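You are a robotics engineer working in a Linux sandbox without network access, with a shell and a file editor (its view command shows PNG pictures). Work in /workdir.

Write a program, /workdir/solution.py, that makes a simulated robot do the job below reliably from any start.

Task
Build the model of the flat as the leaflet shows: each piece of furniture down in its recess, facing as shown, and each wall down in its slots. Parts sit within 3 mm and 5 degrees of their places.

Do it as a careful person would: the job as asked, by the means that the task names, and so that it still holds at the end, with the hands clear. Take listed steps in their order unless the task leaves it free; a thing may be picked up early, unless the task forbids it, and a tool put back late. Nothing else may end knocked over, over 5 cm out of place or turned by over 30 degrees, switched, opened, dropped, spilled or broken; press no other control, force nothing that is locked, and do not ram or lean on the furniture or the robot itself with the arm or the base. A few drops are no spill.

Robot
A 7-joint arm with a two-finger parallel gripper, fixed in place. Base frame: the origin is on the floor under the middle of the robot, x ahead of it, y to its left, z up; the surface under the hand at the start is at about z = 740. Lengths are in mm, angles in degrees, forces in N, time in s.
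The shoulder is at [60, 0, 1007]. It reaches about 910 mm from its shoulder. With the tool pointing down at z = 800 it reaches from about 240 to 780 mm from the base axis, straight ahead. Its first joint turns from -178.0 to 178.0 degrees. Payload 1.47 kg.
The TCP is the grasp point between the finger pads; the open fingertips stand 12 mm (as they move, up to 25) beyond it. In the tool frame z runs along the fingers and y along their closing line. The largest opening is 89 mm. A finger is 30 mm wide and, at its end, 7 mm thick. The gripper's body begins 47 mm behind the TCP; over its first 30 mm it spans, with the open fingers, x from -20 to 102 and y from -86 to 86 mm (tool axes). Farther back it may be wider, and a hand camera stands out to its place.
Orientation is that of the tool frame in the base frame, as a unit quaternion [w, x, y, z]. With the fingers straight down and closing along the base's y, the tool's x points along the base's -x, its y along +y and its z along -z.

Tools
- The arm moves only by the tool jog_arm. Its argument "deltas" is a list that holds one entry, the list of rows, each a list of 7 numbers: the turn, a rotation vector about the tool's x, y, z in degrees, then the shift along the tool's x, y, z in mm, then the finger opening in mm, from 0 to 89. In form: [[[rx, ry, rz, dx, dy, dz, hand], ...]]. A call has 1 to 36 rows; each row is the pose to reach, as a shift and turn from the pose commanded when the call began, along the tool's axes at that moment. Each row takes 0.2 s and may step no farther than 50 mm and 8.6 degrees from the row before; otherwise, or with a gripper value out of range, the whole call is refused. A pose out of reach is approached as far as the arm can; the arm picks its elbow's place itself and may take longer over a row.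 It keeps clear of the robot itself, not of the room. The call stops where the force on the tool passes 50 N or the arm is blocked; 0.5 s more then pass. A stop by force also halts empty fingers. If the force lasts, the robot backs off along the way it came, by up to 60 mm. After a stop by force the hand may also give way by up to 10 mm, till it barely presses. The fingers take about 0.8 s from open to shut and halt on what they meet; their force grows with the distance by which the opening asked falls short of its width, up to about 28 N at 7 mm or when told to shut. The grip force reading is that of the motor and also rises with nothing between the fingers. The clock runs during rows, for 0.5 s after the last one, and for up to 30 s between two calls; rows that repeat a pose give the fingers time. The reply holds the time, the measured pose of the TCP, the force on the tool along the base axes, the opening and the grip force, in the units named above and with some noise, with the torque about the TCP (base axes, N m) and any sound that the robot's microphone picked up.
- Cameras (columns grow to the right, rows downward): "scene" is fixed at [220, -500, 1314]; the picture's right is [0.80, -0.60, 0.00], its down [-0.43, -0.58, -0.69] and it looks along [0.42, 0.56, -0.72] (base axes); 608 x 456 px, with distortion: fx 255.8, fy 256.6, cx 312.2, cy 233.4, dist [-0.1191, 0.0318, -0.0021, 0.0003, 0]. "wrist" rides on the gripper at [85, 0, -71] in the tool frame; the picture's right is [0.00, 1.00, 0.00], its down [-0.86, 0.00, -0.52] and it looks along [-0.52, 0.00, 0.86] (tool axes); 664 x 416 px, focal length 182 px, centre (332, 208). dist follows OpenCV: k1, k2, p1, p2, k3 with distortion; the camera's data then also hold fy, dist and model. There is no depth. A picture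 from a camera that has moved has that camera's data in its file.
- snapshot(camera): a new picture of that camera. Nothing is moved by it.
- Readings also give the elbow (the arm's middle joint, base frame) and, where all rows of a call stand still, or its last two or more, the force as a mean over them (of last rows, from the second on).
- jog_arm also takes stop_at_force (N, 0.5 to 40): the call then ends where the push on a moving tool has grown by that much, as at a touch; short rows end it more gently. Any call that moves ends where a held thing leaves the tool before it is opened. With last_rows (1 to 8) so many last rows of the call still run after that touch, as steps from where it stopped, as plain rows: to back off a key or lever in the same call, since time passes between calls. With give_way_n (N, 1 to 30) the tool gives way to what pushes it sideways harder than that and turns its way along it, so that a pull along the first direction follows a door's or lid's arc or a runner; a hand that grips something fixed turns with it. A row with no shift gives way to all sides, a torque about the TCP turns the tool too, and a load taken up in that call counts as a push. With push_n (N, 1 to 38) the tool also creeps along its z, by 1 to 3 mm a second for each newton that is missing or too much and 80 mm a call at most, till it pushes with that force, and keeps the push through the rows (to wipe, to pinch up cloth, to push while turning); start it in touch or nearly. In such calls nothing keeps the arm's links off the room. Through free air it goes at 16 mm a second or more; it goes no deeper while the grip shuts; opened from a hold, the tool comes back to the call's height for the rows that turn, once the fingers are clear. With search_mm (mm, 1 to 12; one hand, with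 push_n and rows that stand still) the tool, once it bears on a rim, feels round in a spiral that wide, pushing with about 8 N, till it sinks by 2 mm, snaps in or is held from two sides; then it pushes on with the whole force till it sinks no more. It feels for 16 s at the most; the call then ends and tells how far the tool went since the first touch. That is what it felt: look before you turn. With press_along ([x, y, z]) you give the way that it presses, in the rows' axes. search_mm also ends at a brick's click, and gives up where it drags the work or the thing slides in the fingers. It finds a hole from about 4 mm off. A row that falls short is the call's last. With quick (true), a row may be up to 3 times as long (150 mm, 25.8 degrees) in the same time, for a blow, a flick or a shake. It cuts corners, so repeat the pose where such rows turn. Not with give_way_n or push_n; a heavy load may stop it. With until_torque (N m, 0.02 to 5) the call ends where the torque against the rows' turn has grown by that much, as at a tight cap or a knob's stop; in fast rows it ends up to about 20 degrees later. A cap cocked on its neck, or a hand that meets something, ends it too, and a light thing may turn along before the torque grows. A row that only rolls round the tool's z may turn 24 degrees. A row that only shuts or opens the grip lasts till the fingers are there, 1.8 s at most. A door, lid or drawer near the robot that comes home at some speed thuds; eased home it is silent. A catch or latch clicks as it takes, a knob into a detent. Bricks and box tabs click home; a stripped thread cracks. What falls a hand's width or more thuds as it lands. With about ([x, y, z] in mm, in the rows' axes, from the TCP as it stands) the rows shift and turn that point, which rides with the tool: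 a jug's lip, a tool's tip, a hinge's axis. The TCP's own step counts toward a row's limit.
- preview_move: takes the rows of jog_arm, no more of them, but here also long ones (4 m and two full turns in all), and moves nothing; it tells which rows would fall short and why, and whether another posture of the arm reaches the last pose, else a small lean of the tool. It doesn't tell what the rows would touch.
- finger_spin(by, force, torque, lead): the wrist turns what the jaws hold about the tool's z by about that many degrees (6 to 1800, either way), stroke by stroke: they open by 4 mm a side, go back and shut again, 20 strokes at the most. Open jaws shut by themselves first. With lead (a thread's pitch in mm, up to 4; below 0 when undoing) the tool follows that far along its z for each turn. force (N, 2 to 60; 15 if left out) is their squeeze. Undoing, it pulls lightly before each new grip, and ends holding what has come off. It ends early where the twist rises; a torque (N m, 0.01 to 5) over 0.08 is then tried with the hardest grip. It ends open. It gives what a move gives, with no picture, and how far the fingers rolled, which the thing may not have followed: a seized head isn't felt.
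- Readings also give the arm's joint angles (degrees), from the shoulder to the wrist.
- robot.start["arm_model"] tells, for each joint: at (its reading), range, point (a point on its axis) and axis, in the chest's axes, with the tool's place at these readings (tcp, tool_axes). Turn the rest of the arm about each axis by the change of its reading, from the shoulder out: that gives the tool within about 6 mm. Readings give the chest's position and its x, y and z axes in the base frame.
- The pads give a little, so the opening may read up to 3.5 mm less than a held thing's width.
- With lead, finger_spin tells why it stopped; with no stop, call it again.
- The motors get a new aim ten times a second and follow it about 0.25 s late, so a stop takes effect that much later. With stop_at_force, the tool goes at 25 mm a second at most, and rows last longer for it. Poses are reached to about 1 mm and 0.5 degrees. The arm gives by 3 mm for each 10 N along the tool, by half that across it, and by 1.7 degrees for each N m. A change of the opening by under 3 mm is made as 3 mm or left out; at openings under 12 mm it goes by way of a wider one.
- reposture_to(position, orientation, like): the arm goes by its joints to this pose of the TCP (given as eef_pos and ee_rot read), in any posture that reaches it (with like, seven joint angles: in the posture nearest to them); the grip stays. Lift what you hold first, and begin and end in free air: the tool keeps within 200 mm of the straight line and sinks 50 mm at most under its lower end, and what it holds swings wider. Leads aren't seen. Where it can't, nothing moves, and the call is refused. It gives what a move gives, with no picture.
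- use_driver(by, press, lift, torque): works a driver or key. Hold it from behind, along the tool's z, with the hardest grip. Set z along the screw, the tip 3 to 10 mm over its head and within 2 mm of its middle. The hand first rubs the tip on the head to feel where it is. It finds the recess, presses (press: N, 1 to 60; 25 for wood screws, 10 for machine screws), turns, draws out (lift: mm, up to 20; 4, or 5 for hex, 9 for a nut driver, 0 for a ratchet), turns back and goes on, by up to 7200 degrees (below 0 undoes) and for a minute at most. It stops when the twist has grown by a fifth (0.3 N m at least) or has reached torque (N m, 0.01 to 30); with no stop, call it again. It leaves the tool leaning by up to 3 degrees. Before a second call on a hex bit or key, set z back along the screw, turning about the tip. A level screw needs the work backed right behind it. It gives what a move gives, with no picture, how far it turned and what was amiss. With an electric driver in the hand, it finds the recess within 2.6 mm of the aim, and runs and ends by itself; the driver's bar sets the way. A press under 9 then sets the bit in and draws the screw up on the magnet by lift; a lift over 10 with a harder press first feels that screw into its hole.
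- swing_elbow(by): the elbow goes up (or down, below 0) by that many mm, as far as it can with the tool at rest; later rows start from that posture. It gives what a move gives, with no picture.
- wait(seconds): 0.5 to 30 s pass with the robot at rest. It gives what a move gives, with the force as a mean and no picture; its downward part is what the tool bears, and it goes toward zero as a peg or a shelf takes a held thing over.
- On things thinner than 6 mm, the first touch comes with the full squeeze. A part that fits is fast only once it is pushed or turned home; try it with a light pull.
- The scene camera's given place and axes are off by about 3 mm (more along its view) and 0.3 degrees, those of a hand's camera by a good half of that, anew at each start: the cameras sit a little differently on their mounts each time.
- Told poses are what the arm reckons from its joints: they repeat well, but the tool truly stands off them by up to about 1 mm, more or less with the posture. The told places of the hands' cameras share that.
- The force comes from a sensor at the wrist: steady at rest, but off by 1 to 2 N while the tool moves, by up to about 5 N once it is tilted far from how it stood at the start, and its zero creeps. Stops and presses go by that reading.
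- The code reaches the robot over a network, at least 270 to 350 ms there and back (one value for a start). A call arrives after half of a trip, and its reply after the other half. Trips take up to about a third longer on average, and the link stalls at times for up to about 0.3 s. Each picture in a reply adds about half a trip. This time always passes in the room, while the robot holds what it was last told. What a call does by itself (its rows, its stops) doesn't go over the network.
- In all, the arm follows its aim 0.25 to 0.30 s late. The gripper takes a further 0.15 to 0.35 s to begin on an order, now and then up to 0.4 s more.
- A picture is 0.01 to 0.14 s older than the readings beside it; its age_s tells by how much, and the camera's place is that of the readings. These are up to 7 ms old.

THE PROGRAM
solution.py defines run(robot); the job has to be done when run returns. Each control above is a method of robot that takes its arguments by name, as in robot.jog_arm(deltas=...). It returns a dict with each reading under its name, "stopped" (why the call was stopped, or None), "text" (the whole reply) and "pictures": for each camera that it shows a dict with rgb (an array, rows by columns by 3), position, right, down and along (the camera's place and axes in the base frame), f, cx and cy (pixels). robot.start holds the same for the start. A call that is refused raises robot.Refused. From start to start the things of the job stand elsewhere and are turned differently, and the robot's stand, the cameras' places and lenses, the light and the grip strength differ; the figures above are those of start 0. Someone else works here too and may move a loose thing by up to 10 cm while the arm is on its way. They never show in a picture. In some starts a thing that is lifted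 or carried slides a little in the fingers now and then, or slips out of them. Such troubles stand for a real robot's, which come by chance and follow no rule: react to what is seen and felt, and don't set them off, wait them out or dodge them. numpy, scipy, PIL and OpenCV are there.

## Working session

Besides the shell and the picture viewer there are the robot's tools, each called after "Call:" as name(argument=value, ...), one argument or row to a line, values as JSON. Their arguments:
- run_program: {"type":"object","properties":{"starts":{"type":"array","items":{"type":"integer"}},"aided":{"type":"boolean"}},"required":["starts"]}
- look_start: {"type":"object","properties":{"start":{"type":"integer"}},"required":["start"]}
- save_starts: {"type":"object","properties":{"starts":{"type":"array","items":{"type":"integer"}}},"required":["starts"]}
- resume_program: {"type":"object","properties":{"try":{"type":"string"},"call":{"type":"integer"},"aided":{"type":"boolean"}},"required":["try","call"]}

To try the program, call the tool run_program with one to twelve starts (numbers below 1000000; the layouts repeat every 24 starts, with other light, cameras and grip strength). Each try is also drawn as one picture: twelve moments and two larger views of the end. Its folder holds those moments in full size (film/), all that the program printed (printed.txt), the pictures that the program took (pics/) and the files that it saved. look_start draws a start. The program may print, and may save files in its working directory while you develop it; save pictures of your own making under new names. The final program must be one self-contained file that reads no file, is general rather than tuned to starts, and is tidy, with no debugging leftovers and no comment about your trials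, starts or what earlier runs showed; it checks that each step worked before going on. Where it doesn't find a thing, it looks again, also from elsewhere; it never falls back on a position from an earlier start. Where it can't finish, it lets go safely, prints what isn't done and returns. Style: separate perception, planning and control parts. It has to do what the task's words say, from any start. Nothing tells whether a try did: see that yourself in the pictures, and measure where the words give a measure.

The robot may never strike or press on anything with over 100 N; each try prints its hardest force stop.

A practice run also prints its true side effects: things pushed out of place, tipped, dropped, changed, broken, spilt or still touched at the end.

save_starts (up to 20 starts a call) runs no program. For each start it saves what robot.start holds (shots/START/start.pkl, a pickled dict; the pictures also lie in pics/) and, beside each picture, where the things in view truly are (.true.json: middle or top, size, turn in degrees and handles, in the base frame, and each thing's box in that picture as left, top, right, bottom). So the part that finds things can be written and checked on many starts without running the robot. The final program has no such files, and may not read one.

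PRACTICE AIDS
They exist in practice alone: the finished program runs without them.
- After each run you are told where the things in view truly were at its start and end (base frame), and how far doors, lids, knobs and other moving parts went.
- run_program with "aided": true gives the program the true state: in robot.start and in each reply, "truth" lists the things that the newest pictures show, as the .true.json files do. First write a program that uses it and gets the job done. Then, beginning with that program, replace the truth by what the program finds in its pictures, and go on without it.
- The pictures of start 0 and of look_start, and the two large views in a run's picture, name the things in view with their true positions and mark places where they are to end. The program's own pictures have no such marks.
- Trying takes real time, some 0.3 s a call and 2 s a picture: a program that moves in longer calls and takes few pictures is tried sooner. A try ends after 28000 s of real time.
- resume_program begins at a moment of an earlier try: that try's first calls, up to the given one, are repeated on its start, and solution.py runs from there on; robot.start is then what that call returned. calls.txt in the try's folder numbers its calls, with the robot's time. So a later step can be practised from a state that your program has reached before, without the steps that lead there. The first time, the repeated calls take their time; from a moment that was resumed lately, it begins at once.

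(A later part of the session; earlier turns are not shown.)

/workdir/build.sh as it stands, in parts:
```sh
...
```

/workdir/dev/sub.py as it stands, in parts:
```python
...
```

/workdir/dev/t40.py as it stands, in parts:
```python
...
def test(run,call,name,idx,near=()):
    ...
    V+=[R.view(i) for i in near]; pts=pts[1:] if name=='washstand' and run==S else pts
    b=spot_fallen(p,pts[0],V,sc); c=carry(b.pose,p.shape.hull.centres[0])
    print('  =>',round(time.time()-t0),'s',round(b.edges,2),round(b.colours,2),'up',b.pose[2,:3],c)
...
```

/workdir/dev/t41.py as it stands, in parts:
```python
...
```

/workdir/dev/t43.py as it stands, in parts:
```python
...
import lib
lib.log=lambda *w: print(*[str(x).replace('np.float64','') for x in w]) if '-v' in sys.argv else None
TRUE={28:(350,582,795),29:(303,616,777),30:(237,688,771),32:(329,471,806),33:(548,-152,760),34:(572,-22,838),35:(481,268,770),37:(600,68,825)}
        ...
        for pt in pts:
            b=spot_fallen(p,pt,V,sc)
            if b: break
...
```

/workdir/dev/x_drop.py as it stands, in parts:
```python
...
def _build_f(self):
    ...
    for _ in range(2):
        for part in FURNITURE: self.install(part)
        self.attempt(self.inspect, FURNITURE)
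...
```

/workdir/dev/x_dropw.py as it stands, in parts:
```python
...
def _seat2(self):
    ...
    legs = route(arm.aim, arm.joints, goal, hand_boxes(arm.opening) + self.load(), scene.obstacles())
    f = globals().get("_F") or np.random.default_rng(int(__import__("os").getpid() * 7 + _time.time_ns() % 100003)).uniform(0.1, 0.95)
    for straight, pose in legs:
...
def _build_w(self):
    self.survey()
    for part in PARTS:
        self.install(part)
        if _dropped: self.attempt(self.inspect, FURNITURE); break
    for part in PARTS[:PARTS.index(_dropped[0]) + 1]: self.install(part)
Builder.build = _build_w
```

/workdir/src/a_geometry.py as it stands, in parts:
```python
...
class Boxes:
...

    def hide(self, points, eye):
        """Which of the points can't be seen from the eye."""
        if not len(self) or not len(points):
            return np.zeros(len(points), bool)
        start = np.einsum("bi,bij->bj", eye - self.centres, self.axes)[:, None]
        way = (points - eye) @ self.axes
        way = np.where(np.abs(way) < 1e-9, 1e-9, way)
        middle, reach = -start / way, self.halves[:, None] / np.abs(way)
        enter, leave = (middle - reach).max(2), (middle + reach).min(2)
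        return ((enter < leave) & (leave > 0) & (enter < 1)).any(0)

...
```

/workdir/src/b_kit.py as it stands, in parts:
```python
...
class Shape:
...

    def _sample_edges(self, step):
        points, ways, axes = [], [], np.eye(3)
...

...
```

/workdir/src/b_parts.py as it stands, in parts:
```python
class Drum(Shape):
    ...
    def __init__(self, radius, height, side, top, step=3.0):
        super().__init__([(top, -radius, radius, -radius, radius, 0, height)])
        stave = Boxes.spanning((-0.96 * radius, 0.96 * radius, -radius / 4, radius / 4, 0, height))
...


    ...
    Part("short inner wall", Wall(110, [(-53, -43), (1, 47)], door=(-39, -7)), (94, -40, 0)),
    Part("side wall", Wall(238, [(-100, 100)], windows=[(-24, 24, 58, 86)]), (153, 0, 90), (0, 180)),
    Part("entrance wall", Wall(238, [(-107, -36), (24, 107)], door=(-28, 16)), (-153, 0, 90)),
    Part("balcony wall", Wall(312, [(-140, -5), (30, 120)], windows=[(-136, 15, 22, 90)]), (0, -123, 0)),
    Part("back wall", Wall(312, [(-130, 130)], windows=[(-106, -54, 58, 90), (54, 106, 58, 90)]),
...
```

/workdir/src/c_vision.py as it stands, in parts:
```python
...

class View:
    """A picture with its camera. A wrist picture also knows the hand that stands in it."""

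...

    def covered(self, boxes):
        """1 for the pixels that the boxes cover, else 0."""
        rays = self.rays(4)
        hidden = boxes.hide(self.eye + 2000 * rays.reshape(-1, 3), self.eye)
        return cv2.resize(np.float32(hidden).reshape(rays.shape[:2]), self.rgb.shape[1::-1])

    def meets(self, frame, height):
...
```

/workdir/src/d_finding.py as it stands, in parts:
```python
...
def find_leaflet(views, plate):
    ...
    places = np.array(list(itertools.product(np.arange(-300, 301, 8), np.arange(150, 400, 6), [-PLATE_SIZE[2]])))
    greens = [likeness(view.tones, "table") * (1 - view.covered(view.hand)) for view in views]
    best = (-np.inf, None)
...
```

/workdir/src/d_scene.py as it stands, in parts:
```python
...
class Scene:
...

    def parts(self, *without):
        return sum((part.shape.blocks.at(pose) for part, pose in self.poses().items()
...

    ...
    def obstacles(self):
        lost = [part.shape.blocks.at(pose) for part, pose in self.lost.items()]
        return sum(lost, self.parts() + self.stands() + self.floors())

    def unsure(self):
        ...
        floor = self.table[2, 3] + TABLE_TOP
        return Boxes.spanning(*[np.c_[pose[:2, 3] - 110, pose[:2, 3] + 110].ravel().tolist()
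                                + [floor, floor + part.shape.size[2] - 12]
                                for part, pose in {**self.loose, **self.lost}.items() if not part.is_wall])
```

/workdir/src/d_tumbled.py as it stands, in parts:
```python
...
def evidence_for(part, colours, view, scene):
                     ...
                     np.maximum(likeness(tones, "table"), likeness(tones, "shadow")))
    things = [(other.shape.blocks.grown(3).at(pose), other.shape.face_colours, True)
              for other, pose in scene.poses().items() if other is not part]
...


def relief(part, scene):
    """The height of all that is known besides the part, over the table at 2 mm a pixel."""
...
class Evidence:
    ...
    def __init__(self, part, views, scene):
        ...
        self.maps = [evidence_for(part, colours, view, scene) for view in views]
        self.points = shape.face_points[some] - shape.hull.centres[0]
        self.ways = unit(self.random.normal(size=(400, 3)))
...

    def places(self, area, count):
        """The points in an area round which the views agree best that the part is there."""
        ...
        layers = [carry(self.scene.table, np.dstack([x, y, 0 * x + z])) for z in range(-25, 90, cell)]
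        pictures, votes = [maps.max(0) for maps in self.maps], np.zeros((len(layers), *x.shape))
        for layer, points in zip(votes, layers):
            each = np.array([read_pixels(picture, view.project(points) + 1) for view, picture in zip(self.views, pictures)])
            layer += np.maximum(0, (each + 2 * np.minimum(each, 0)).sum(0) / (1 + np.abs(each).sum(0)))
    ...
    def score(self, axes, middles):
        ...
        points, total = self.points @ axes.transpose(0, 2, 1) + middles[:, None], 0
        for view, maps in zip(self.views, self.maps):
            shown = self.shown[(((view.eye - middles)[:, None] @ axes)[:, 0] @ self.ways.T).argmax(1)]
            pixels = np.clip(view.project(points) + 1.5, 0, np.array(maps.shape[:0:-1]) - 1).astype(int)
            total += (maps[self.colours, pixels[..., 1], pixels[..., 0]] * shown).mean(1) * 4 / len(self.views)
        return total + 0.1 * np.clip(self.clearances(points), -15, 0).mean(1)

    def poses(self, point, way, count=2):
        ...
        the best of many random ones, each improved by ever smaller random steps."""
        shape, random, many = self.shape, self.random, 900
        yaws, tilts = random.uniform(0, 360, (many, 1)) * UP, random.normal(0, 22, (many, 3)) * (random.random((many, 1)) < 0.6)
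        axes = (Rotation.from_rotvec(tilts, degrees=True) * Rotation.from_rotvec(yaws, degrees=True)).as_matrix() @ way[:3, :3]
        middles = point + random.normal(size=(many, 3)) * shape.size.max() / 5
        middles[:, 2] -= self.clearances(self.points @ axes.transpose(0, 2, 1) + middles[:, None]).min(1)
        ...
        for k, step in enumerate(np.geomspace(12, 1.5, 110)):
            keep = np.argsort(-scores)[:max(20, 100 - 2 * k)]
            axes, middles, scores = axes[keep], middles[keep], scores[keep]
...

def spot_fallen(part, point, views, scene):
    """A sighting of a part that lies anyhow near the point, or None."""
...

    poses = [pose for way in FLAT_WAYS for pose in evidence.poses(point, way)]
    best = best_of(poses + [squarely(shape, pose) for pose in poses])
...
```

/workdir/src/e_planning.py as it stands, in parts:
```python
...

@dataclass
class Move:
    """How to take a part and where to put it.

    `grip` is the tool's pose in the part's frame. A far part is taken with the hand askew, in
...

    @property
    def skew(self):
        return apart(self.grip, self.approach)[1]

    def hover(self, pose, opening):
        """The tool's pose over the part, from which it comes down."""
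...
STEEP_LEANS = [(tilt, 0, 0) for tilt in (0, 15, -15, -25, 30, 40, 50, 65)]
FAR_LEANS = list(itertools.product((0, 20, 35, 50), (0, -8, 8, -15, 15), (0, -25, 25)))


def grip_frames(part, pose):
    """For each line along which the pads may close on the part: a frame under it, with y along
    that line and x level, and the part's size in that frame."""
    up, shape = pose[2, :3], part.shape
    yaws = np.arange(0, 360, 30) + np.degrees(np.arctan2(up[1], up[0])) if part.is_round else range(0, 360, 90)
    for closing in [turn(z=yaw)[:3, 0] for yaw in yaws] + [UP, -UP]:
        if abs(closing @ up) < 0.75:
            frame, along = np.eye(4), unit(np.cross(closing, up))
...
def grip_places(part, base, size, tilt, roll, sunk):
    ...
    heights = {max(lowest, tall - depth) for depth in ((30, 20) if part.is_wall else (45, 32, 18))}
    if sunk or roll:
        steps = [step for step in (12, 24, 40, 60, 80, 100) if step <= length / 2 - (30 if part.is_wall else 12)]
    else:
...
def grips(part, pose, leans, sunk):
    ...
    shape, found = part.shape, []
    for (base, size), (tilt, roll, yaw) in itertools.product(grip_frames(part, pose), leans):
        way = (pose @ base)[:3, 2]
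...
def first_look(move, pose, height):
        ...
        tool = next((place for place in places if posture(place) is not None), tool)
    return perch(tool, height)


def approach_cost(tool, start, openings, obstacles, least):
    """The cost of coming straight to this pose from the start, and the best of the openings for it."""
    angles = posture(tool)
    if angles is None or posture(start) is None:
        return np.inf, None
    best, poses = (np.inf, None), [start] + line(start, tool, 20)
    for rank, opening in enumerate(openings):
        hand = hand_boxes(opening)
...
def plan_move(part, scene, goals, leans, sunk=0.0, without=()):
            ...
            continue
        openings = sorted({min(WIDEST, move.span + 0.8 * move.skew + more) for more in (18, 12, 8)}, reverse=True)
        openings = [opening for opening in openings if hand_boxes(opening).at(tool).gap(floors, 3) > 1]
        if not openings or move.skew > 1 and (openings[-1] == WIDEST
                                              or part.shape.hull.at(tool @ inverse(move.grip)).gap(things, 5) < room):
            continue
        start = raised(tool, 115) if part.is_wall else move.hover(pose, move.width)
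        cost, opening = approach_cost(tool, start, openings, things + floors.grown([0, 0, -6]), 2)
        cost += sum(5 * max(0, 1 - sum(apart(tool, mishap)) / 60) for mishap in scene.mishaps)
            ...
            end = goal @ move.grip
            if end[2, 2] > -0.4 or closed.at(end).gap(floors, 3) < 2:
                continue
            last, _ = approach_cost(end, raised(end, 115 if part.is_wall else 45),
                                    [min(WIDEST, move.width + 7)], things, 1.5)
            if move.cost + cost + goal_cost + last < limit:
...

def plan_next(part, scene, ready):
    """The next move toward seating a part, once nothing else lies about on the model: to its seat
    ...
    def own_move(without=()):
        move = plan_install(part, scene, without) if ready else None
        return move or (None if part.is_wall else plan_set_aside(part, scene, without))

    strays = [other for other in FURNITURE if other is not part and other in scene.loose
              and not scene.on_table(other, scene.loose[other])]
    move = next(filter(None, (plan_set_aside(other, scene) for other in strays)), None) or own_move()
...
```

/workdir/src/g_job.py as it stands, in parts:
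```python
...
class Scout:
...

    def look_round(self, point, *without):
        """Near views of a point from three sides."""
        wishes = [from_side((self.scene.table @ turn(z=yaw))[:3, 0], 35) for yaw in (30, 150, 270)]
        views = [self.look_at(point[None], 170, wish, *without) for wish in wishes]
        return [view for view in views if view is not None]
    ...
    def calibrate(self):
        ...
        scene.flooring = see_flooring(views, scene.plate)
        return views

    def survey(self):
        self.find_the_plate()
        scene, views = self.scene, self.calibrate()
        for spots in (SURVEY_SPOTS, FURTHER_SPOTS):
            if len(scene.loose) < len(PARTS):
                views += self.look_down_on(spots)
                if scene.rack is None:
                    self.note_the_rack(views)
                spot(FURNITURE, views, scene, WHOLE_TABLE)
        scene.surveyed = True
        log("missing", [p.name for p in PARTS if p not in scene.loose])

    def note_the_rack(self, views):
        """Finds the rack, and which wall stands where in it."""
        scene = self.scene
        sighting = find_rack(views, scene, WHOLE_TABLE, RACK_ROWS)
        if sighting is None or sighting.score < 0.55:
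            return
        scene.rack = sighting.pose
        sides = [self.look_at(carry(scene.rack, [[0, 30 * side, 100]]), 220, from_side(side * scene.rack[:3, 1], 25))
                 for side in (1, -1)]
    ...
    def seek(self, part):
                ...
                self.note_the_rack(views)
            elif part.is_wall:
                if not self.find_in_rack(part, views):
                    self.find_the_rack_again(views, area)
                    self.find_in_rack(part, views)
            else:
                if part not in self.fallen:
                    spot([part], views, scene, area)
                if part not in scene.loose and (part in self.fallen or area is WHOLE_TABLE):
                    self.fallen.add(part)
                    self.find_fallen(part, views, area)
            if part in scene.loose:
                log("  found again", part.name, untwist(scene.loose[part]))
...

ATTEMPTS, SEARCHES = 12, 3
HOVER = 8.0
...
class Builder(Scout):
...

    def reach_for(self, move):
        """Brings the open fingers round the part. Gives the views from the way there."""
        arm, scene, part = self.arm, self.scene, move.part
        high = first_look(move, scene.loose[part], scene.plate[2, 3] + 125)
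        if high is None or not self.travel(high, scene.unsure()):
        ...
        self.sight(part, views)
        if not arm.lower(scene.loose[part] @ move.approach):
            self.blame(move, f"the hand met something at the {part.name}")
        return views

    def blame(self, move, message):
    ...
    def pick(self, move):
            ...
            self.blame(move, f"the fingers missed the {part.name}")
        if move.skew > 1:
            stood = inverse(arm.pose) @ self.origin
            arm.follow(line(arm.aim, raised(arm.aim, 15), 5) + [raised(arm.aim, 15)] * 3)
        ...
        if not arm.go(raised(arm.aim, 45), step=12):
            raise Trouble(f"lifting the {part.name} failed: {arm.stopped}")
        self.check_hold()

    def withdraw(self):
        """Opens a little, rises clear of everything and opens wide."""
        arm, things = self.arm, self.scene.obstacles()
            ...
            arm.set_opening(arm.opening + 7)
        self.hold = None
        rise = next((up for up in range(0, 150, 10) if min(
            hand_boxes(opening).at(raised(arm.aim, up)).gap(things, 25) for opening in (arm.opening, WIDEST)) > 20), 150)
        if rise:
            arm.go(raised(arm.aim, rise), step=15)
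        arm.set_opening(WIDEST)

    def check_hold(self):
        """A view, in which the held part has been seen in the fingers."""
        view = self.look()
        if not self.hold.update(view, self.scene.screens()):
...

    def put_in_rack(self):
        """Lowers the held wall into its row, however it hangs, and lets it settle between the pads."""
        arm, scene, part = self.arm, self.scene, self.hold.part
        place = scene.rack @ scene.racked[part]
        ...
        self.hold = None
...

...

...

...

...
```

View /tmp/a.png

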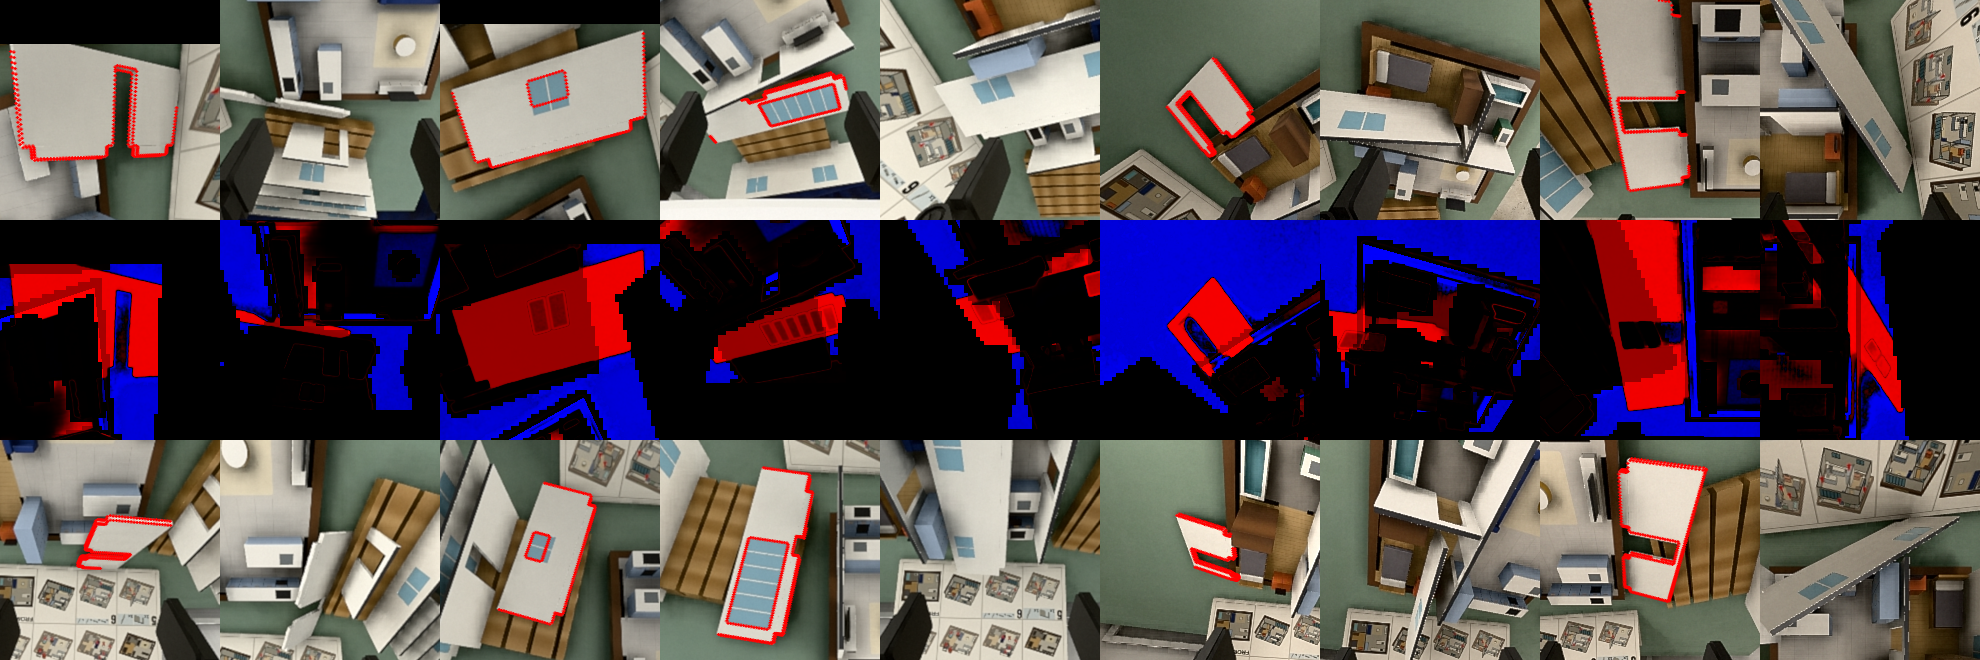

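```bash
cd /workdir && cat > /tmp/e.py <<'E'
import sys; sys.path.insert(0,'dev')
from sub import sub
sub('src/a_geometry.py','''    def hide(self, points, eye):
        """Which of the points can't be seen from the eye."""
        if not len(self) or not len(points):
            return np.zeros(len(points), bool)
''','''    def hide(self, points, eye):
        """Which of the points can't be seen from the eye."""
        return self.free_way(points, eye) < 1

    def free_way(self, points, eye):
        """What share of the way from the eye to each point is free."""
        if not len(self) or not len(points):
            return np.ones(len(points))
''','return ((enter < leave) & (leave > 0) & (enter < 1)).any(0)','return np.where((enter < leave) & (leave > 0), np.minimum(enter, 1), 1).min(0)')
sub('src/c_vision.py','''    def covered(self, boxes):
        """1 for the pixels that the boxes cover, else 0."""
        rays = self.rays(4)
        hidden = boxes.hide(self.eye + 2000 * rays.reshape(-1, 3), self.eye)
        return cv2.resize(np.float32(hidden).reshape(rays.shape[:2]), self.rgb.shape[1::-1])
''','''    def distances(self, boxes):
        """How far off the boxes are at each pixel, up to FAR."""
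        rays = self.rays(4)
        free = boxes.free_way(self.eye + FAR * unit(rays).reshape(-1, 3), self.eye)
        return FAR * cv2.erode(np.kron(free.reshape(rays.shape[:2]), np.ones((4, 4))), np.ones((5, 5)))

    def covered(self, boxes):
        """The pixels that the boxes cover."""
        return self.distances(boxes) < FAR
''','''class View:''','''FAR = 2000.0


class View:''')
sub('src/d_finding.py','(1 - view.covered(view.hand))','~view.covered(view.hand)')
s=open('src/d_tumbled.py').read()
a=s.index('    things = [(other.shape'); b=s.index('def relief(')
s=s[:a]+'''    things = [(other.shape.boxes_of(colour).at(pose), [colour], True) for other, pose in scene.poses().items()
              if other is not part for colour in set(other.shape.face_colours)]
    things += [(PLATE.hull.at(scene.plate), ["brown"], ~plate)]
    things += [] if scene.rack is None else [(RACK.blocks.at(scene.rack), ["walnut", "oak"], True)]
    bare = (table | plate) & ~view.covered(LEAFLET_BULK.grown(5).at(scene.leaflet))
    usual[~bare] = 1
    for boxes, its_colours, where in things:
        there = view.covered(boxes.grown(3)) & where
        usual[there] = np.maximum(usual[there], in_any_light(tones[there], its_colours))
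        bare &= ~there
    own = np.array([in_any_light(tones, [colour]) for colour in colours])
    evidence = np.where(bare, (1 - usual) * (0.4 + 0.6 * own) - usual * (1 - own),
                        0.7 * (1 - usual) * own - 0.7 * usual * (1 - own))
    return np.pad(np.float32(evidence * ~view.covered(view.hand)), [(0, 0), (1, 1), (1, 1)])


'''+s[b:]
open('src/d_tumbled.py','w').write(s)
sub('src/d_tumbled.py','''        self.points = shape''','''        self.distances = [np.pad(view.distances(scene.screens(part).grown(1)), 1) + 5 for view in views]
        self.points = shape''',
'''        for view, maps in zip(self.views, self.maps):
            shown = self.shown[(((view.eye - middles)[:, None] @ axes)[:, 0] @ self.ways.T).argmax(1)]
            pixels = np.clip(view.project(points) + 1.5, 0, np.array(maps.shape[:0:-1]) - 1).astype(int)
            total += (maps[self.colours, pixels[..., 1], pixels[..., 0]] * shown).mean(1) * 4 / len(self.views)
''','''        for k, view in enumerate(self.views):
            shown = self.shown[(((view.eye - middles)[:, None] @ axes)[:, 0] @ self.ways.T).argmax(1)]
            total += (self.at(points, k, self.maps[k], self.colours) * shown).mean(1) * 4 / len(self.views)
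''','''    def places(self, area, count):''','''    def at(self, points, k, maps, colours):
        """The evidence of one view for these points: none for those that are hidden."""
        view = self.views[k]
        x, y = np.moveaxis(np.clip(view.project(points) + 1.5, 0, np.array(maps.shape[:0:-1]) - 1).astype(int), -1, 0)
        return maps[colours, y, x] * (np.linalg.norm(points - view.eye, axis=-1) < self.distances[k][y, x])

    def places(self, area, count):''',
'[maps.max(0) for maps in self.maps]','[maps.max(0, keepdims=True) for maps in self.maps]',
'[read_pixels(picture, view.project(points) + 1) for view, picture in zip(self.views, pictures)]','[self.at(points, k, picture, 0) for k, picture in enumerate(pictures)]')
sub('src/b_kit.py','''    def _sample_edges(self, step):''','''    def boxes_of(self, colour):
        return Boxes.spanning(*self.spans[self.colour_names[:-1] == colour])

    def _sample_edges(self, step):''')
sub('src/b_parts.py','''        super().__init__([(top, -radius, radius, -radius, radius, 0, height)])''','''        super().__init__([(colour, -radius, radius, -radius, radius, 0, height) for colour in (side, top)])''')
E
python3 /tmp/e.py && ./build.sh dev/x_rec.py && python3 dev/t43.py 28 29 30 31 32 33 34 35 37 2>&1 | sed 's/np.float64//g; s/array//g'; python3 - <<'E'
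import pickle
s=pickle.load(open('/workdir/shots/0/start.pkl','rb'))
m=s['arm_model']; print(str(m)[:900])
E
```

```text
28 long inner wall 5 pts [[409.0, 601.0, 767.0]] => 16 s (0.78, (0.95), ([-0.41, -0.91, -0.07]), ([-0.26, -0.02, -0.57]))
29 long inner wall 5 pts [[251.0, 593.0, 757.0]] => 16 s None
30 side wall 5 pts [[288.0, 750.0, 767.0]] => 16 s (0.91, (0.95), ([-0.  ,  1.  ,  0.01]), ([ 0.  , -0.07, -0.46]))
31 balcony wall 5 pts [[95.0, 538.0, 772.0]] => 17 s (0.88, (0.88), ([ 0., -1.,  0.]), ([0., 0., 0.]))
32 back wall 5 pts [[402.0, 567.0, 782.0]] => 16 s None
33 short inner wall 5 pts [[519.0, -160.0, 767.0], [538.0, 110.0, 777.0]] => 12 s (0.82, (0.98), ([-0.04, -0.95, -0.3 ]), ([ 0.08, -0.73, -0.8 ]))
34 side wall 5 pts [[491.0, -24.0, 792.0]] => 15 s (0.89, (0.89), ([0.23, 0.  , 0.97]), ([-0.08,  0.19,  0.12]))
35 entrance wall 5 pts [[385.0, 273.0, 772.0]] => 16 s (0.75, (0.92), ([-0.1 , -0.95,  0.31]), ([-0.02,  0.64,  0.22]))
37 back wall 4 pts [[631.0, 45.0, 782.0]] => 15 s (0.87, (0.66), ([-0.37,  0.65,  0.66]), ([-0.46,  0.12,  0.17]))
{'at': [39.05, -0.5, 0.25, 96.99, -0.01, 83.56, -140.72], 'range': [[-175.0, 175.0], [-116.0, 118.0], [-175.0, 175.0], [-3.0, 181.0], [-175.0, 175.0], [-95.0, 178.0], [-175.0, 175.0]], 'point': [[60.0, 0.0, 0.0], [60.0, 0.0, 0.0], [58.0, -1.6, 293.0], [98.6, 31.6, 293.4], [368.7, 252.7, 331.8], [368.7, 252.7, 331.8], [427.5, 300.8, 234.7]], 'axis': [[0.0, 0.0, 1.0], [-0.6301, 0.7765, 0.0], [-0.0068, -0.0055, 1.0], [-0.6334, 0.7738, 0.0], [0.7689, 0.6293, -0.113], [-0.6334, 0.7738, -0.0002], [-0.0006, -0.0007, -1.0]], 'slides': [False, False, False, False, False, False, False], 'tcp': [427.4, 300.7, 84.9], 'tool_axes': [[-1.0, -0.0005, 0.0006], [-0.0005, 1.0, -0.0007], [-0.0006, -0.0007, -1.0]]}
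```

```bash
cd /workdir && cat > /tmp/e.py <<'E'
import sys; sys.path.insert(0,'dev')
from sub import sub
sub('src/d_tumbled.py','middles = point + random.normal(size=(many, 3)) * shape.size.max() / 5','middles = point + random.normal(0, 10, (many, 3)) - (axes @ random.choice(self.points, many)[..., None])[..., 0]',
'self.shape, self.random, 900','self.shape, self.random, 2000','max(20, 100 - 2 * k)','max(20, 150 - 3 * k)')
E
python3 /tmp/e.py && ./build.sh dev/x_rec.py && python3 dev/t43.py -v 29 32 2>&1 | sed 's/np.float64//g; s/array//g'; cat > /tmp/t.py <<'E'
import sys; sys.path.insert(0,'/workdir/dev')
from t43 import *
ims=[]
for n,h in [(30,None),(37,None),(31,None)]:
    sc,p,V,d=load(n); P=pickle.load(open(f'/tmp/wall{n}.pkl','rb')); v=V[0 if n!=37 else -1]
    s=np.sign(carry(inverse(P),v.eye)[1])
    im=face(v,P,[0,3*s,0],[1,0,0],[0,0,1],(-160,160),(-5,105),.33); ims.append(im)
cv2.imwrite('/tmp/a.png',np.vstack(ims))
E
python3 /tmp/t.py
```

```text
   places [((0.53), 251.0, 593.0, 757.0)]
   fallen 0.6251944012441679 0.7683201389335945 0.4724646836542059 136
   fallen 0.7949725058915946 0.8118694212537391 0.4233489682441748 135
29 long inner wall 5 pts [[251.0, 593.0, 757.0]] => 18 s (0.79, (0.81), ([ 0.  , -0.7 , -0.71]), ([ 0.33,  0.18, -0.13]))
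   places [((0.65), 402.0, 567.0, 782.0)]
   fallen 0.8414390406395736 0.9192124839377869 0.27253426685180665 94
   fallen 0.8421052631578947 0.9192155349037321 0.2725474811036157 94
32 back wall 5 pts [[402.0, 567.0, 782.0]] => 20 s (0.84, (0.92), ([-0.04, -1.  , -0.07]), ([ 0.56, -0.51, -0.48]))
```

View /tmp/a.png

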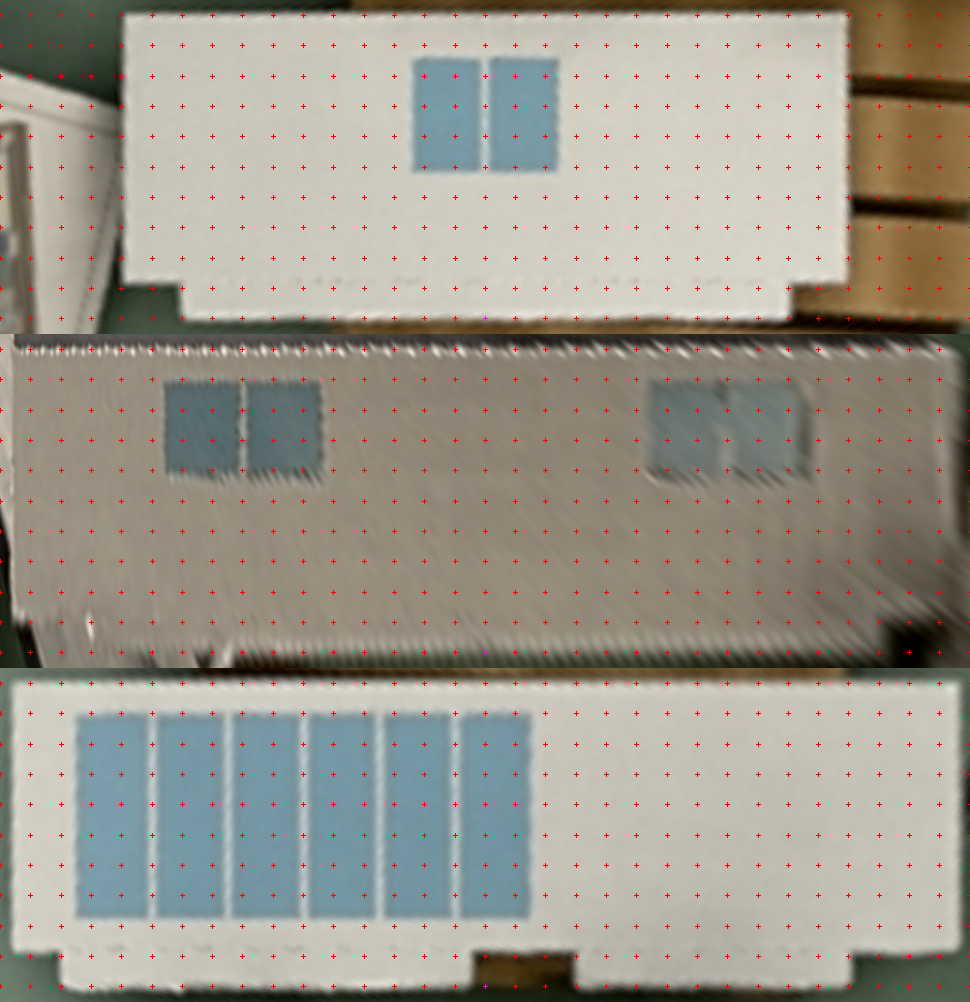

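```bash
cd /workdir && cp -r src /tmp/src_before_walls && cat > /tmp/e.py <<'E'
import sys; sys.path.insert(0,'dev')
from sub import sub
sub('src/b_parts.py','(-24, 24, 58, 86)','(-24, 24, 48, 86)','(-136, 15, 22, 90)','(-135, 15, 22, 90)')
sub('src/e_planning.py',
'''def grip_frames(part, pose):
    """For each line along which the pads may close on the part: a frame under it, with y along
    that line and x level, and the part's size in that frame."""
    up, shape = pose[2, :3], part.shape
    yaws = np.arange(0, 360, 30) + np.degrees(np.arctan2(up[1], up[0])) if part.is_round else range(0, 360, 90)
    for closing in [turn(z=yaw)[:3, 0] for yaw in yaws] + [UP, -UP]:
        if abs(closing @ up) < 0.75:''',
'''WALL_LEANS = list(itertools.product((0, -20, 20, -45, 45), (0, -12, 12, -24, 24, -35, 35), [0]))


def grip_frames(part, pose, from_any_side):
    """For each line along which the pads may close on the part and each side that the hand may
    come from: a frame with y along that line and z to that side, and the part's size in it."""
    up, shape = pose[2, :3], part.shape
    yaws = np.arange(0, 360, 30) + np.degrees(np.arctan2(up[1], up[0])) if part.is_round else range(0, 360, 90)
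    sides = [way[2, :3] for way in FLAT_WAYS if way[2, :3] @ up > -0.5] if from_any_side else [up]
    for closing, up in itertools.product([turn(z=yaw)[:3, 0] for yaw in yaws] + [UP, -UP], sides):
        if abs(closing @ up) < 0.75:''',
'(0, -25, 25)))\n\n\nWALL_LEANS','(0, -25, 25)))\nWALL_LEANS',
'    if sunk or roll:\n','    if sunk or roll and not part.is_wall:\n',
'grip_frames(part, pose), leans)','grip_frames(part, pose, leans is WALL_LEANS), leans)',
'''        if not openings or move.skew > 1 and (openings[-1] == WIDEST
                                              or part.shape.hull.at(tool @ inverse(move.grip)).gap(things, 5) < room):
            continue
        start = raised(tool, 115) if part.is_wall else move.hover(pose, move.width)
''','''        if not openings or move.skew > 1 and not part.is_wall and (
                openings[-1] == WIDEST or part.shape.hull.at(tool @ inverse(move.grip)).gap(things, 5) < room):
            continue
        start = raised(tool, 115) if part.is_wall and sunk else move.hover(pose, move.width)
''',
'move.span + 0.8 * move.skew + more','move.span + (0.4 if part.is_wall else 0.8) * move.skew + more',
'if end[2, 2] > -0.4 or closed','if end[2, 2] > (0.05 if part.is_wall else -0.4) or closed',
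'''def plan_next(part, scene, ready):''','''def plan_rack(part, scene):
    """A move that puts a fallen wall into a free row of the rack: upright, or else on its end."""
    taken = [scene.racked[other][1, 3] for other in scene.in_rack() if other is not part]
    rows = [y for _, y in RACK_ROWS if all(abs(y - other) > 10 for other in taken)]
    things = scene.parts(part) + LEAFLET_BULK.at(scene.leaflet)
    for ways in ([np.eye(4)], [turn(y=90), turn(y=-90)]):
        goals = [(abs(x) / 30, scene.rack @ shift(x, y) @ turn(z=yaw) @ resting(part.shape, way))
                 for x, y, yaw, way in itertools.product((0, -25, 25, -50, 50), rows, (0, 180), ways)]
        goals = [(cost, goal) for cost, goal in goals if part.shape.hull.at(goal).gap(things, 15) > 12]
        move = plan_move(part, scene, goals, WALL_LEANS)
        if move:
            return move
    return None


def plan_next(part, scene, ready):''',
'''        move = plan_install(part, scene, without) if ready else None
        return move or (None if part.is_wall else plan_set_aside(part, scene, without))
''','''        move = plan_install(part, scene, without) if ready else None
        return move or (None if part.is_wall else plan_set_aside(part, scene, without))

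    if part.is_wall and not ready:
        return plan_rack(part, scene)''')
E
python3 /tmp/e.py && ./build.sh dev/x_rec.py && cat > dev/t44.py <<'E'
from t43 import *
for n in [int(a) for a in sys.argv[1:] if a[0]!='-']:
    sc,p,V,d=load(n); P=pickle.load(open(f'/tmp/wall{n}.pkl','rb')); sc.note(p,P); t0=time.time()
    m=plan_rack(p,sc)
    if m:
        t,e=P@m.approach,m.goal@m.grip
        print(n,p.name[:6],round(time.time()-t0),'s cost',round(m.cost,1),'skew',round(m.skew),'open',round(m.opening),'grip',np.round(m.grip[[0,2],3]),np.round(m.grip[[0,2],2],2),'tilt',round(180-lean(t)),np.round(posture(t)[4:6]),'end',round(180-lean(e)),np.round(posture(e)[4:6]),'turns',turns_left(p.shape,m.goal),np.round((inverse(sc.rack)@m.goal)[:2,3]))
    else: print(n,p.name[:6],round(time.time()-t0),'s None')
E
sed -n '/^def plan_next/,$p' src/e_planning.py; python3 dev/t44.py 28 29 30 31 32 33 34 35 37
```

```text
def plan_next(part, scene, ready):
    """The next move toward seating a part, once nothing else lies about on the model: to its seat
    if it is `ready`, else to a better place, else a move that takes a neighbour out of the way."""
    def own_move(without=()):
        move = plan_install(part, scene, without) if ready else None
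        return move or (None if part.is_wall else plan_set_aside(part, scene, without))

    if part.is_wall and not ready:
        return plan_rack(part, scene)
    strays = [other for other in FURNITURE if other is not part and other in scene.loose
              and not scene.on_table(other, scene.loose[other])]
    move = next(filter(None, (plan_set_aside(other, scene) for other in strays)), None) or own_move()
    neighbours = sorted((other for other in scene.loose if other is not part and not other.is_wall),
                        key=lambda other: apart(scene.loose[other], scene.loose[part])[0])
    for count in range(1, min(4, len(neighbours)) + 1):
        if move is None and own_move(neighbours[:count]):
            move = next(filter(None, (plan_set_aside(other, scene) for other in neighbours[count - 1::-1])), None)
    return move
28 long i 3 s cost 7.5 skew 0 open 24 grip [-122.   83.] [ 0.94 -0.34] tilt 69 [-87.  66.] end 70 [-92.  65.] turns 0 [ 0. 60.]
29 long i 9 s cost 5.6 skew 0 open 24 grip [45.  5.] [0. 1.] tilt 45 [62. 48.] end 90 [-108.   78.] turns 1 [50. 60.]
30 side w 9 s None
31 balcon 3 s cost 15.6 skew 35 open 28 grip [-161.   56.] [ 1. -0.] tilt 55 [-87.  50.] end 90 [-95.  87.] turns 0 [ 0. 20.]
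32 back w 6 s cost 25.2 skew 35 open 38 grip [-136.  105.] [-0. -1.] tilt 59 [61. 77.] end 0 [-0. 50.] turns 0 [  0. 100.]
33 short  9 s None
34 side w 2 s cost 0.4 skew 0 open 24 grip [ 0. 95.] [-0. -1.] tilt 13 [ 1. 31.] end 0 [ 0. 50.] turns 0 [  0. 100.]
35 entran 5 s cost 14.4 skew 12 open 19 grip [-116.   55.] [ 0.71 -0.71] tilt 65 [-59.  76.] end 45 [-105.   30.] turns 0 [ 50. -20.]
37 back w 2 s cost 6.2 skew 0 open 24 grip [-159.   59.] [ 0.94 -0.34] tilt 55 [-75.  56.] end 70 [-109.   62.] turns 0 [   0. -100.]
```

```bash
cd /workdir && python3 --version && cat > /tmp/e.py <<'E'
import sys; sys.path.insert(0,'dev')
from sub import sub
sub('src/e_planning.py',
'''    if part.is_wall and not ready:
        return plan_rack(part, scene)
    strays = [other for other in FURNITURE if other is not part and other in scene.loose
              and not scene.on_table(other, scene.loose[other])]
    move = next(filter(None, (plan_set_aside(other, scene) for other in strays)), None) or own_move()
''','''    strays = [other for other in scene.astray() if other is not part or part.is_wall]
    move = next(filter(None, ((plan_rack if other.is_wall else plan_set_aside)(other, scene)
                              for other in strays)), None) or own_move()
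''',
'''def approach_cost(tool, start, openings, obstacles, least):
    """The cost of coming straight to this pose from the start, and the best of the openings for it."""
    angles = posture(tool)
    if angles is None or posture(start) is None:
        return np.inf, None
    best, poses = (np.inf, None), [start] + line(start, tool, 20)
''','''def approach_cost(stops, openings, obstacles, least):
    """The cost of going straight from stop to stop, and the best of the openings for it."""
    if any(posture(stop) is None for stop in stops):
        return np.inf, None
    best, angles = (np.inf, None), posture(stops[-1])
    poses = stops[:1] + [pose for a, b in zip(stops, stops[1:]) for pose in line(a, b, 20)]
''',
'''        start = raised(tool, 115) if part.is_wall and sunk else move.hover(pose, move.width)
        cost, opening = approach_cost(tool, start, openings,''','''        stops = [move.hover(pose, move.width), tool]
        stops = [raised(stops[0], 90)] + stops if part.is_wall else stops
        cost, opening = approach_cost(stops, openings,''',
'''approach_cost(end, raised(end, 115 if part.is_wall else 45),
''','''approach_cost([raised(end, 115 if part.is_wall else 45), end],
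''',
'''    def hover(self, pose, opening):''','''    @property
    def rescues_wall(self):
        return self.part.is_wall and self.seat is None

    def hover(self, pose, opening):''')
sub('src/d_scene.py','''    def parts(self, *without):''','''    def astray(self):
        """The loose parts that aren't where they could stay, the walls first."""
        return [part for part in WALLS + FURNITURE if part in self.loose and part not in self.in_rack()
                and (part.is_wall or not self.on_table(part, self.loose[part]))]

    def parts(self, *without):''',
'''        return Boxes.spanning(*[np.c_[pose[:2, 3] - 110, pose[:2, 3] + 110].ravel().tolist()
                                + [floor, floor + part.shape.size[2] - 12]
                                for part, pose in {**self.loose, **self.lost}.items() if not part.is_wall])''',
'''        places = [(pose, 110, part.shape.size[2] - 12) for part, pose in {**self.loose, **self.lost}.items()
                  if not part.is_wall]
        places += [(pose, 170, 190) for part, pose in self.lost.items() if part.is_wall and part not in self.in_rack()]
        return Boxes.spanning(*[[*np.c_[pose[:2, 3] - reach, pose[:2, 3] + reach].ravel(), floor, floor + height]
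                                for pose, reach, height in places])''',
'''        return sum(lost, self.parts() + self.stands() + self.floors())''','''        return sum(lost, self.parts() + self.stands() + self.floors() + ROBOT_COLUMN)''',
'''

@dataclass
class Scene''','''ROBOT_COLUMN = Boxes.spanning((-10, 130, -70, 70, 0, 1070))


@dataclass
class Scene''')
sub('src/d_tumbled.py','def spot_fallen(part, point, views, scene):','def spot_fallen(part, point, last_pose, views, scene):',
'poses = [pose for way in FLAT_WAYS for','poses = [last_pose] + [pose for way in FLAT_WAYS for')
sub('src/g_job.py',
'''    def look_round(self, point, *without):
        """Near views of a point from three sides."""''','''    def look_round(self, point, part):
        """Near views of a part about this point, from three sides."""''',
'self.look_at(point[None], 170, wish, *without)','self.look_at(point[None], 260 if part.is_wall else 170, wish, part)',
'''        scene = self.scene
        sighting = examine_row(''','''        scene = self.scene
        if part not in scene.racked:
            return False
        sighting = examine_row(''',
'''        scene = self.scene
        for point in Evidence(part, views, scene).places(area, 2):
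            scene.lose(part, shift(*point) @ shift(*-part.shape.hull.centres[0]))
            near = sorted(views, key=lambda view: np.linalg.norm(view.eye - point))[:2] + self.look_round(point + 10 * UP)
            sighting = spot_fallen(part, point, near, scene)
''','''        scene, last_pose = self.scene, self.scene.lost.get(part, self.scene.plate)
        for point in Evidence(part, views, scene).places(area, 2):
            if not part.is_wall:
                scene.lose(part, shift(*point) @ shift(*-part.shape.hull.centres[0]))
            near = sorted(views, key=lambda view: np.linalg.norm(view.eye - point))[:2]
            near += self.look_round(point + (40 if part.is_wall else 10) * UP, part)
            sighting = spot_fallen(part, point, last_pose, near, scene)
''',
'''            elif part.is_wall:
                if not self.find_in_rack(part, views):
                    self.find_the_rack_again(views, area)
                    self.find_in_rack(part, views)
            else:
                if part not in self.fallen:
                    spot([part], views, scene, area)
                if part not in scene.loose and (part in self.fallen or area is WHOLE_TABLE):
                    self.fallen.add(part)
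                    self.find_fallen(part, views, area)
''','''            elif part.is_wall and not self.find_in_rack(part, views):
                self.find_the_rack_again(views, area)
                self.find_in_rack(part, views)
            elif not part.is_wall and part not in self.fallen:
                spot([part], views, scene, area)
            if part not in scene.loose and (part in self.fallen or area is WHOLE_TABLE):
                self.fallen.add(part)
                self.find_fallen(part, views, area)
''',
'''    def reach_for(self, move):
        """Brings the open fingers round the part. Gives the views from the way there."""
        arm, scene, part = self.arm, self.scene, move.part
''','''    def come_over(self, move):
        """Brings the open fingers over the part, looking at it on the way. Gives the views."""
        arm, scene, part = self.arm, self.scene, move.part
''',
'''        if not arm.lower(scene.loose[part] @ move.approach):
            self.blame(move, f"the hand met something at the {part.name}")
        return views
''','''        return views

    def reach_for(self, move):
        """Brings the open fingers round the part. Gives the views from the way there."""
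        arm, scene, part, views = self.arm, self.scene, move.part, []
        if move.rescues_wall:
            arm.set_opening(move.opening)
            if not self.travel(move.hover(scene.loose[part], move.opening)):
                self.blame(move, f"there is no way to the {part.name}")
        else:
            views = self.come_over(move)
        if not arm.lower(scene.loose[part] @ move.approach):
            self.blame(move, f"the hand met something at the {part.name}")
        return views
''',
'''        if move.skew > 1:
            stood''','''        if move.rescues_wall:
            view, in_hand = self.look(), inverse(move.grip)
        elif move.skew > 1:
            stood''',
'''failed: {arm.stopped}")
        self.check_hold()
''','''failed: {arm.stopped}")
        if not move.rescues_wall:
            self.check_hold()
''',
'''        """Opens a little, rises clear of everything and opens wide."""''','''        """Opens a little, rises or backs clear of everything and opens wide."""''',
'''        rise = next((up for up in range(0, 150, 10) if min(
            hand_boxes(opening).at(raised(arm.aim, up)).gap(things, 25) for opening in (arm.opening, WIDEST)) > 20), 150)
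        if rise:
            arm.go(raised(arm.aim, rise), step=15)
''','''        ways = [shift(*distance * way) @ arm.aim for way in (UP, -arm.aim[:3, 2]) for distance in range(0, 151, 10)]
        clear = next((pose for pose in ways if min(
            hand_boxes(opening).at(pose).gap(things, 25) for opening in (arm.opening, WIDEST)) > 20), raised(arm.aim, 150))
        if clear is not ways[0]:
            arm.go(clear, step=15)
''',
'''    def put_in_rack(self):
        """Lowers the held wall into its row,''','''    def put_in_rack(self, place):
        """Lowers the held wall into a row,''',
'''        place = scene.rack @ scene.racked[part]
        tool, height''','''        tool, height''',
'(0, 1.2, -1.2, 2.4, -2.4, 0)','(0, 1.2, -1.2, 2.4, -2.4, 3.6, -3.6, 0)',
'''        self.hold = None
        scene.lose(part, place)
        self.withdraw()

    def put_back(self):
        if self.hold.part.is_wall:
            self.put_in_rack()
        else:
            self.put_down(self.origin)
''','''        scene.lose(part, place)
        scene.racked.pop(part, None)
        if lean(place) < 1:
            scene.racked[part] = inverse(scene.rack) @ place
        self.withdraw()

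    def put_back(self):
        scene, move = self.scene, self.move
        if move.rescues_wall:
            self.put_in_rack(move.goal)
            self.inspect(list(scene.seated))
        elif move.part.is_wall:
            self.put_in_rack(scene.rack @ scene.racked[move.part])
        else:
            self.put_down(self.origin)
''',
'ready = part.is_wall or lean(scene.loose[part]) < 3 and (part in self.faced or not part.handles)',
'''upright = part in scene.in_rack() if part.is_wall else lean(scene.loose[part]) < 3
            ready = upright and (part in self.faced or not part.handles)''',
'        if self.setbacks >= 2:\n','        if self.setbacks >= 2 or self.move.rescues_wall:\n',
'''    def install(self, part):
        for _ in range(ATTEMPTS):
            if part in self.scene.seated or self.searches[part] + self.give_ups[part] >= SEARCHES:
                break
            log(part.name)
            if not self.attempt(self.step, part) and not self.attempt(self.recover):
                self.attempt(self.recover)
        self.let_go()
''','''    def install(self, parts):
        """Works on the first part that isn't seated, till each is seated or has been given up."""
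        attempts = Counter()
        while waiting := [part for part in parts if part not in self.scene.seated and attempts[part] < ATTEMPTS
                          and self.searches[part] + self.give_ups[part] < SEARCHES]:
            attempts[waiting[0]] += 1
            log(waiting[0].name)
            if not self.attempt(self.step, waiting[0]) and not self.attempt(self.recover):
                self.attempt(self.recover)
        self.let_go()
''',
'''        for parts in (FURNITURE, WALLS):
            for _ in range(2):
                for part in parts:
                    self.install(part)
                self.attempt(self.inspect, parts)
''','''        for parts, new in [(FURNITURE, FURNITURE), (PARTS, WALLS)]:
            for _ in range(2):
                self.install(parts)
                self.attempt(self.inspect, new)
''','ATTEMPTS, SEARCHES = 12, 3','ATTEMPTS, SEARCHES = 16, 3')
sub('dev/t40.py','spot_fallen(p,pts[0],V,sc)','spot_fallen(p,pts[0],sc.lost[p],V,sc)')
sub('dev/t43.py','spot_fallen(p,pt,V,sc)','spot_fallen(p,pt,sc.lost[p],V,sc)')
sub('dev/x_dropw.py','''    for part in PARTS:
        self.install(part)
        if _dropped: self.attempt(self.inspect, FURNITURE); break
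    for part in PARTS[:PARTS.index(_dropped[0]) + 1]: self.install(part)
''','''    first = next(p for p in WALLS if p not in self.scene.seated)
    self.install(PARTS[:PARTS.index(first) + 1])
''','f = globals().get("_F") or','f = globals().get("_F", {}).get(_RESUME_CALL) or')
sub('dev/x_drop.py','for part in FURNITURE: self.install(part)','self.install(FURNITURE)')
E
python3 /tmp/e.py; cat > /tmp/o.py <<'E'
_F = {353: 0.63, 407: 0.15, 459: 0.59, 486: 0.67, 428: 0.81, 454: 0.79, 480: 0.82, 531: 0.93}
_LIMIT = 900
E
./build.sh dev/x_rec.py /tmp/res.py /tmp/o.py dev/x_dropw.py; python3 dev/t44.py 28 29 31 32 34 35 37; python3 dev/t41.py 0 1 2 3 4 5 6 7 8 9 10 11 | grep -v places | awk '/fallen/{n++; if(n%2==1)next; printf "ev %.2f ", $4; next}{printf "%s%s", $0, /=>/?"\n":" "}'
```

```text
Python 3.13.15
28 long i 4 s cost 7.5 skew 0 open 24 grip [-122.   83.] [ 0.94 -0.34] tilt 69 [-87.  66.] end 70 [-92.  65.] turns 0 [ 0. 60.]
29 long i 13 s cost 5.6 skew 0 open 24 grip [45.  5.] [0. 1.] tilt 45 [62. 48.] end 90 [-108.   78.] turns 1 [50. 60.]
31 balcon 3 s cost 15.6 skew 35 open 28 grip [-161.   56.] [ 1. -0.] tilt 55 [-87.  50.] end 90 [-95.  87.] turns 0 [ 0. 20.]
32 back w 8 s cost 25.2 skew 35 open 38 grip [-136.  105.] [-0. -1.] tilt 59 [61. 77.] end 0 [-0. 50.] turns 0 [  0. 100.]
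34 side w 3 s cost 0.4 skew 0 open 24 grip [ 0. 95.] [-0. -1.] tilt 13 [ 1. 31.] end 0 [ 0. 50.] turns 0 [  0. 100.]
35 entran 7 s cost 14.4 skew 12 open 19 grip [-116.   55.] [ 0.71 -0.71] tilt 65 [-59.  76.] end 45 [-105.   30.] turns 0 [ 50. -20.]
37 back w 4 s cost 6.2 skew 0 open 24 grip [-159.   59.] [ 0.94 -0.34] tilt 55 [-75.  56.] end 70 [-109.   62.] turns 0 [   0. -100.]
tv unit ev 0.34   => 18 s 0.87 0.92 up [-0.   -0.01  1.  ] [266.9  364.82 791.14]
coffee table ev 1.11   => 12 s 0.77 0.83 up [ 0. -0. -1.] [510.38 217.2  751.42]
sofa ev 0.60 Traceback (most recent call last):
  File "/workdir/dev/t41.py", line 4, in <module>
    cv2.imwrite('/tmp/a.png',cv2.resize(np.hstack([test(*CASES[int(k)]) for k in sys.argv[1:]]),None,fx=1.5,fy=1.5))
                                                   ~~~~^^^^^^^^^^^^^^^^
  File "/workdir/dev/t40.py", line 18, in test
    b=spot_fallen(p,pts[0],sc.lost[p],V,sc); c=carry(b.pose,p.shape.hull.centres[0])
                                                     ^^^^^^
AttributeError: 'NoneType' object has no attribute 'pose'
```

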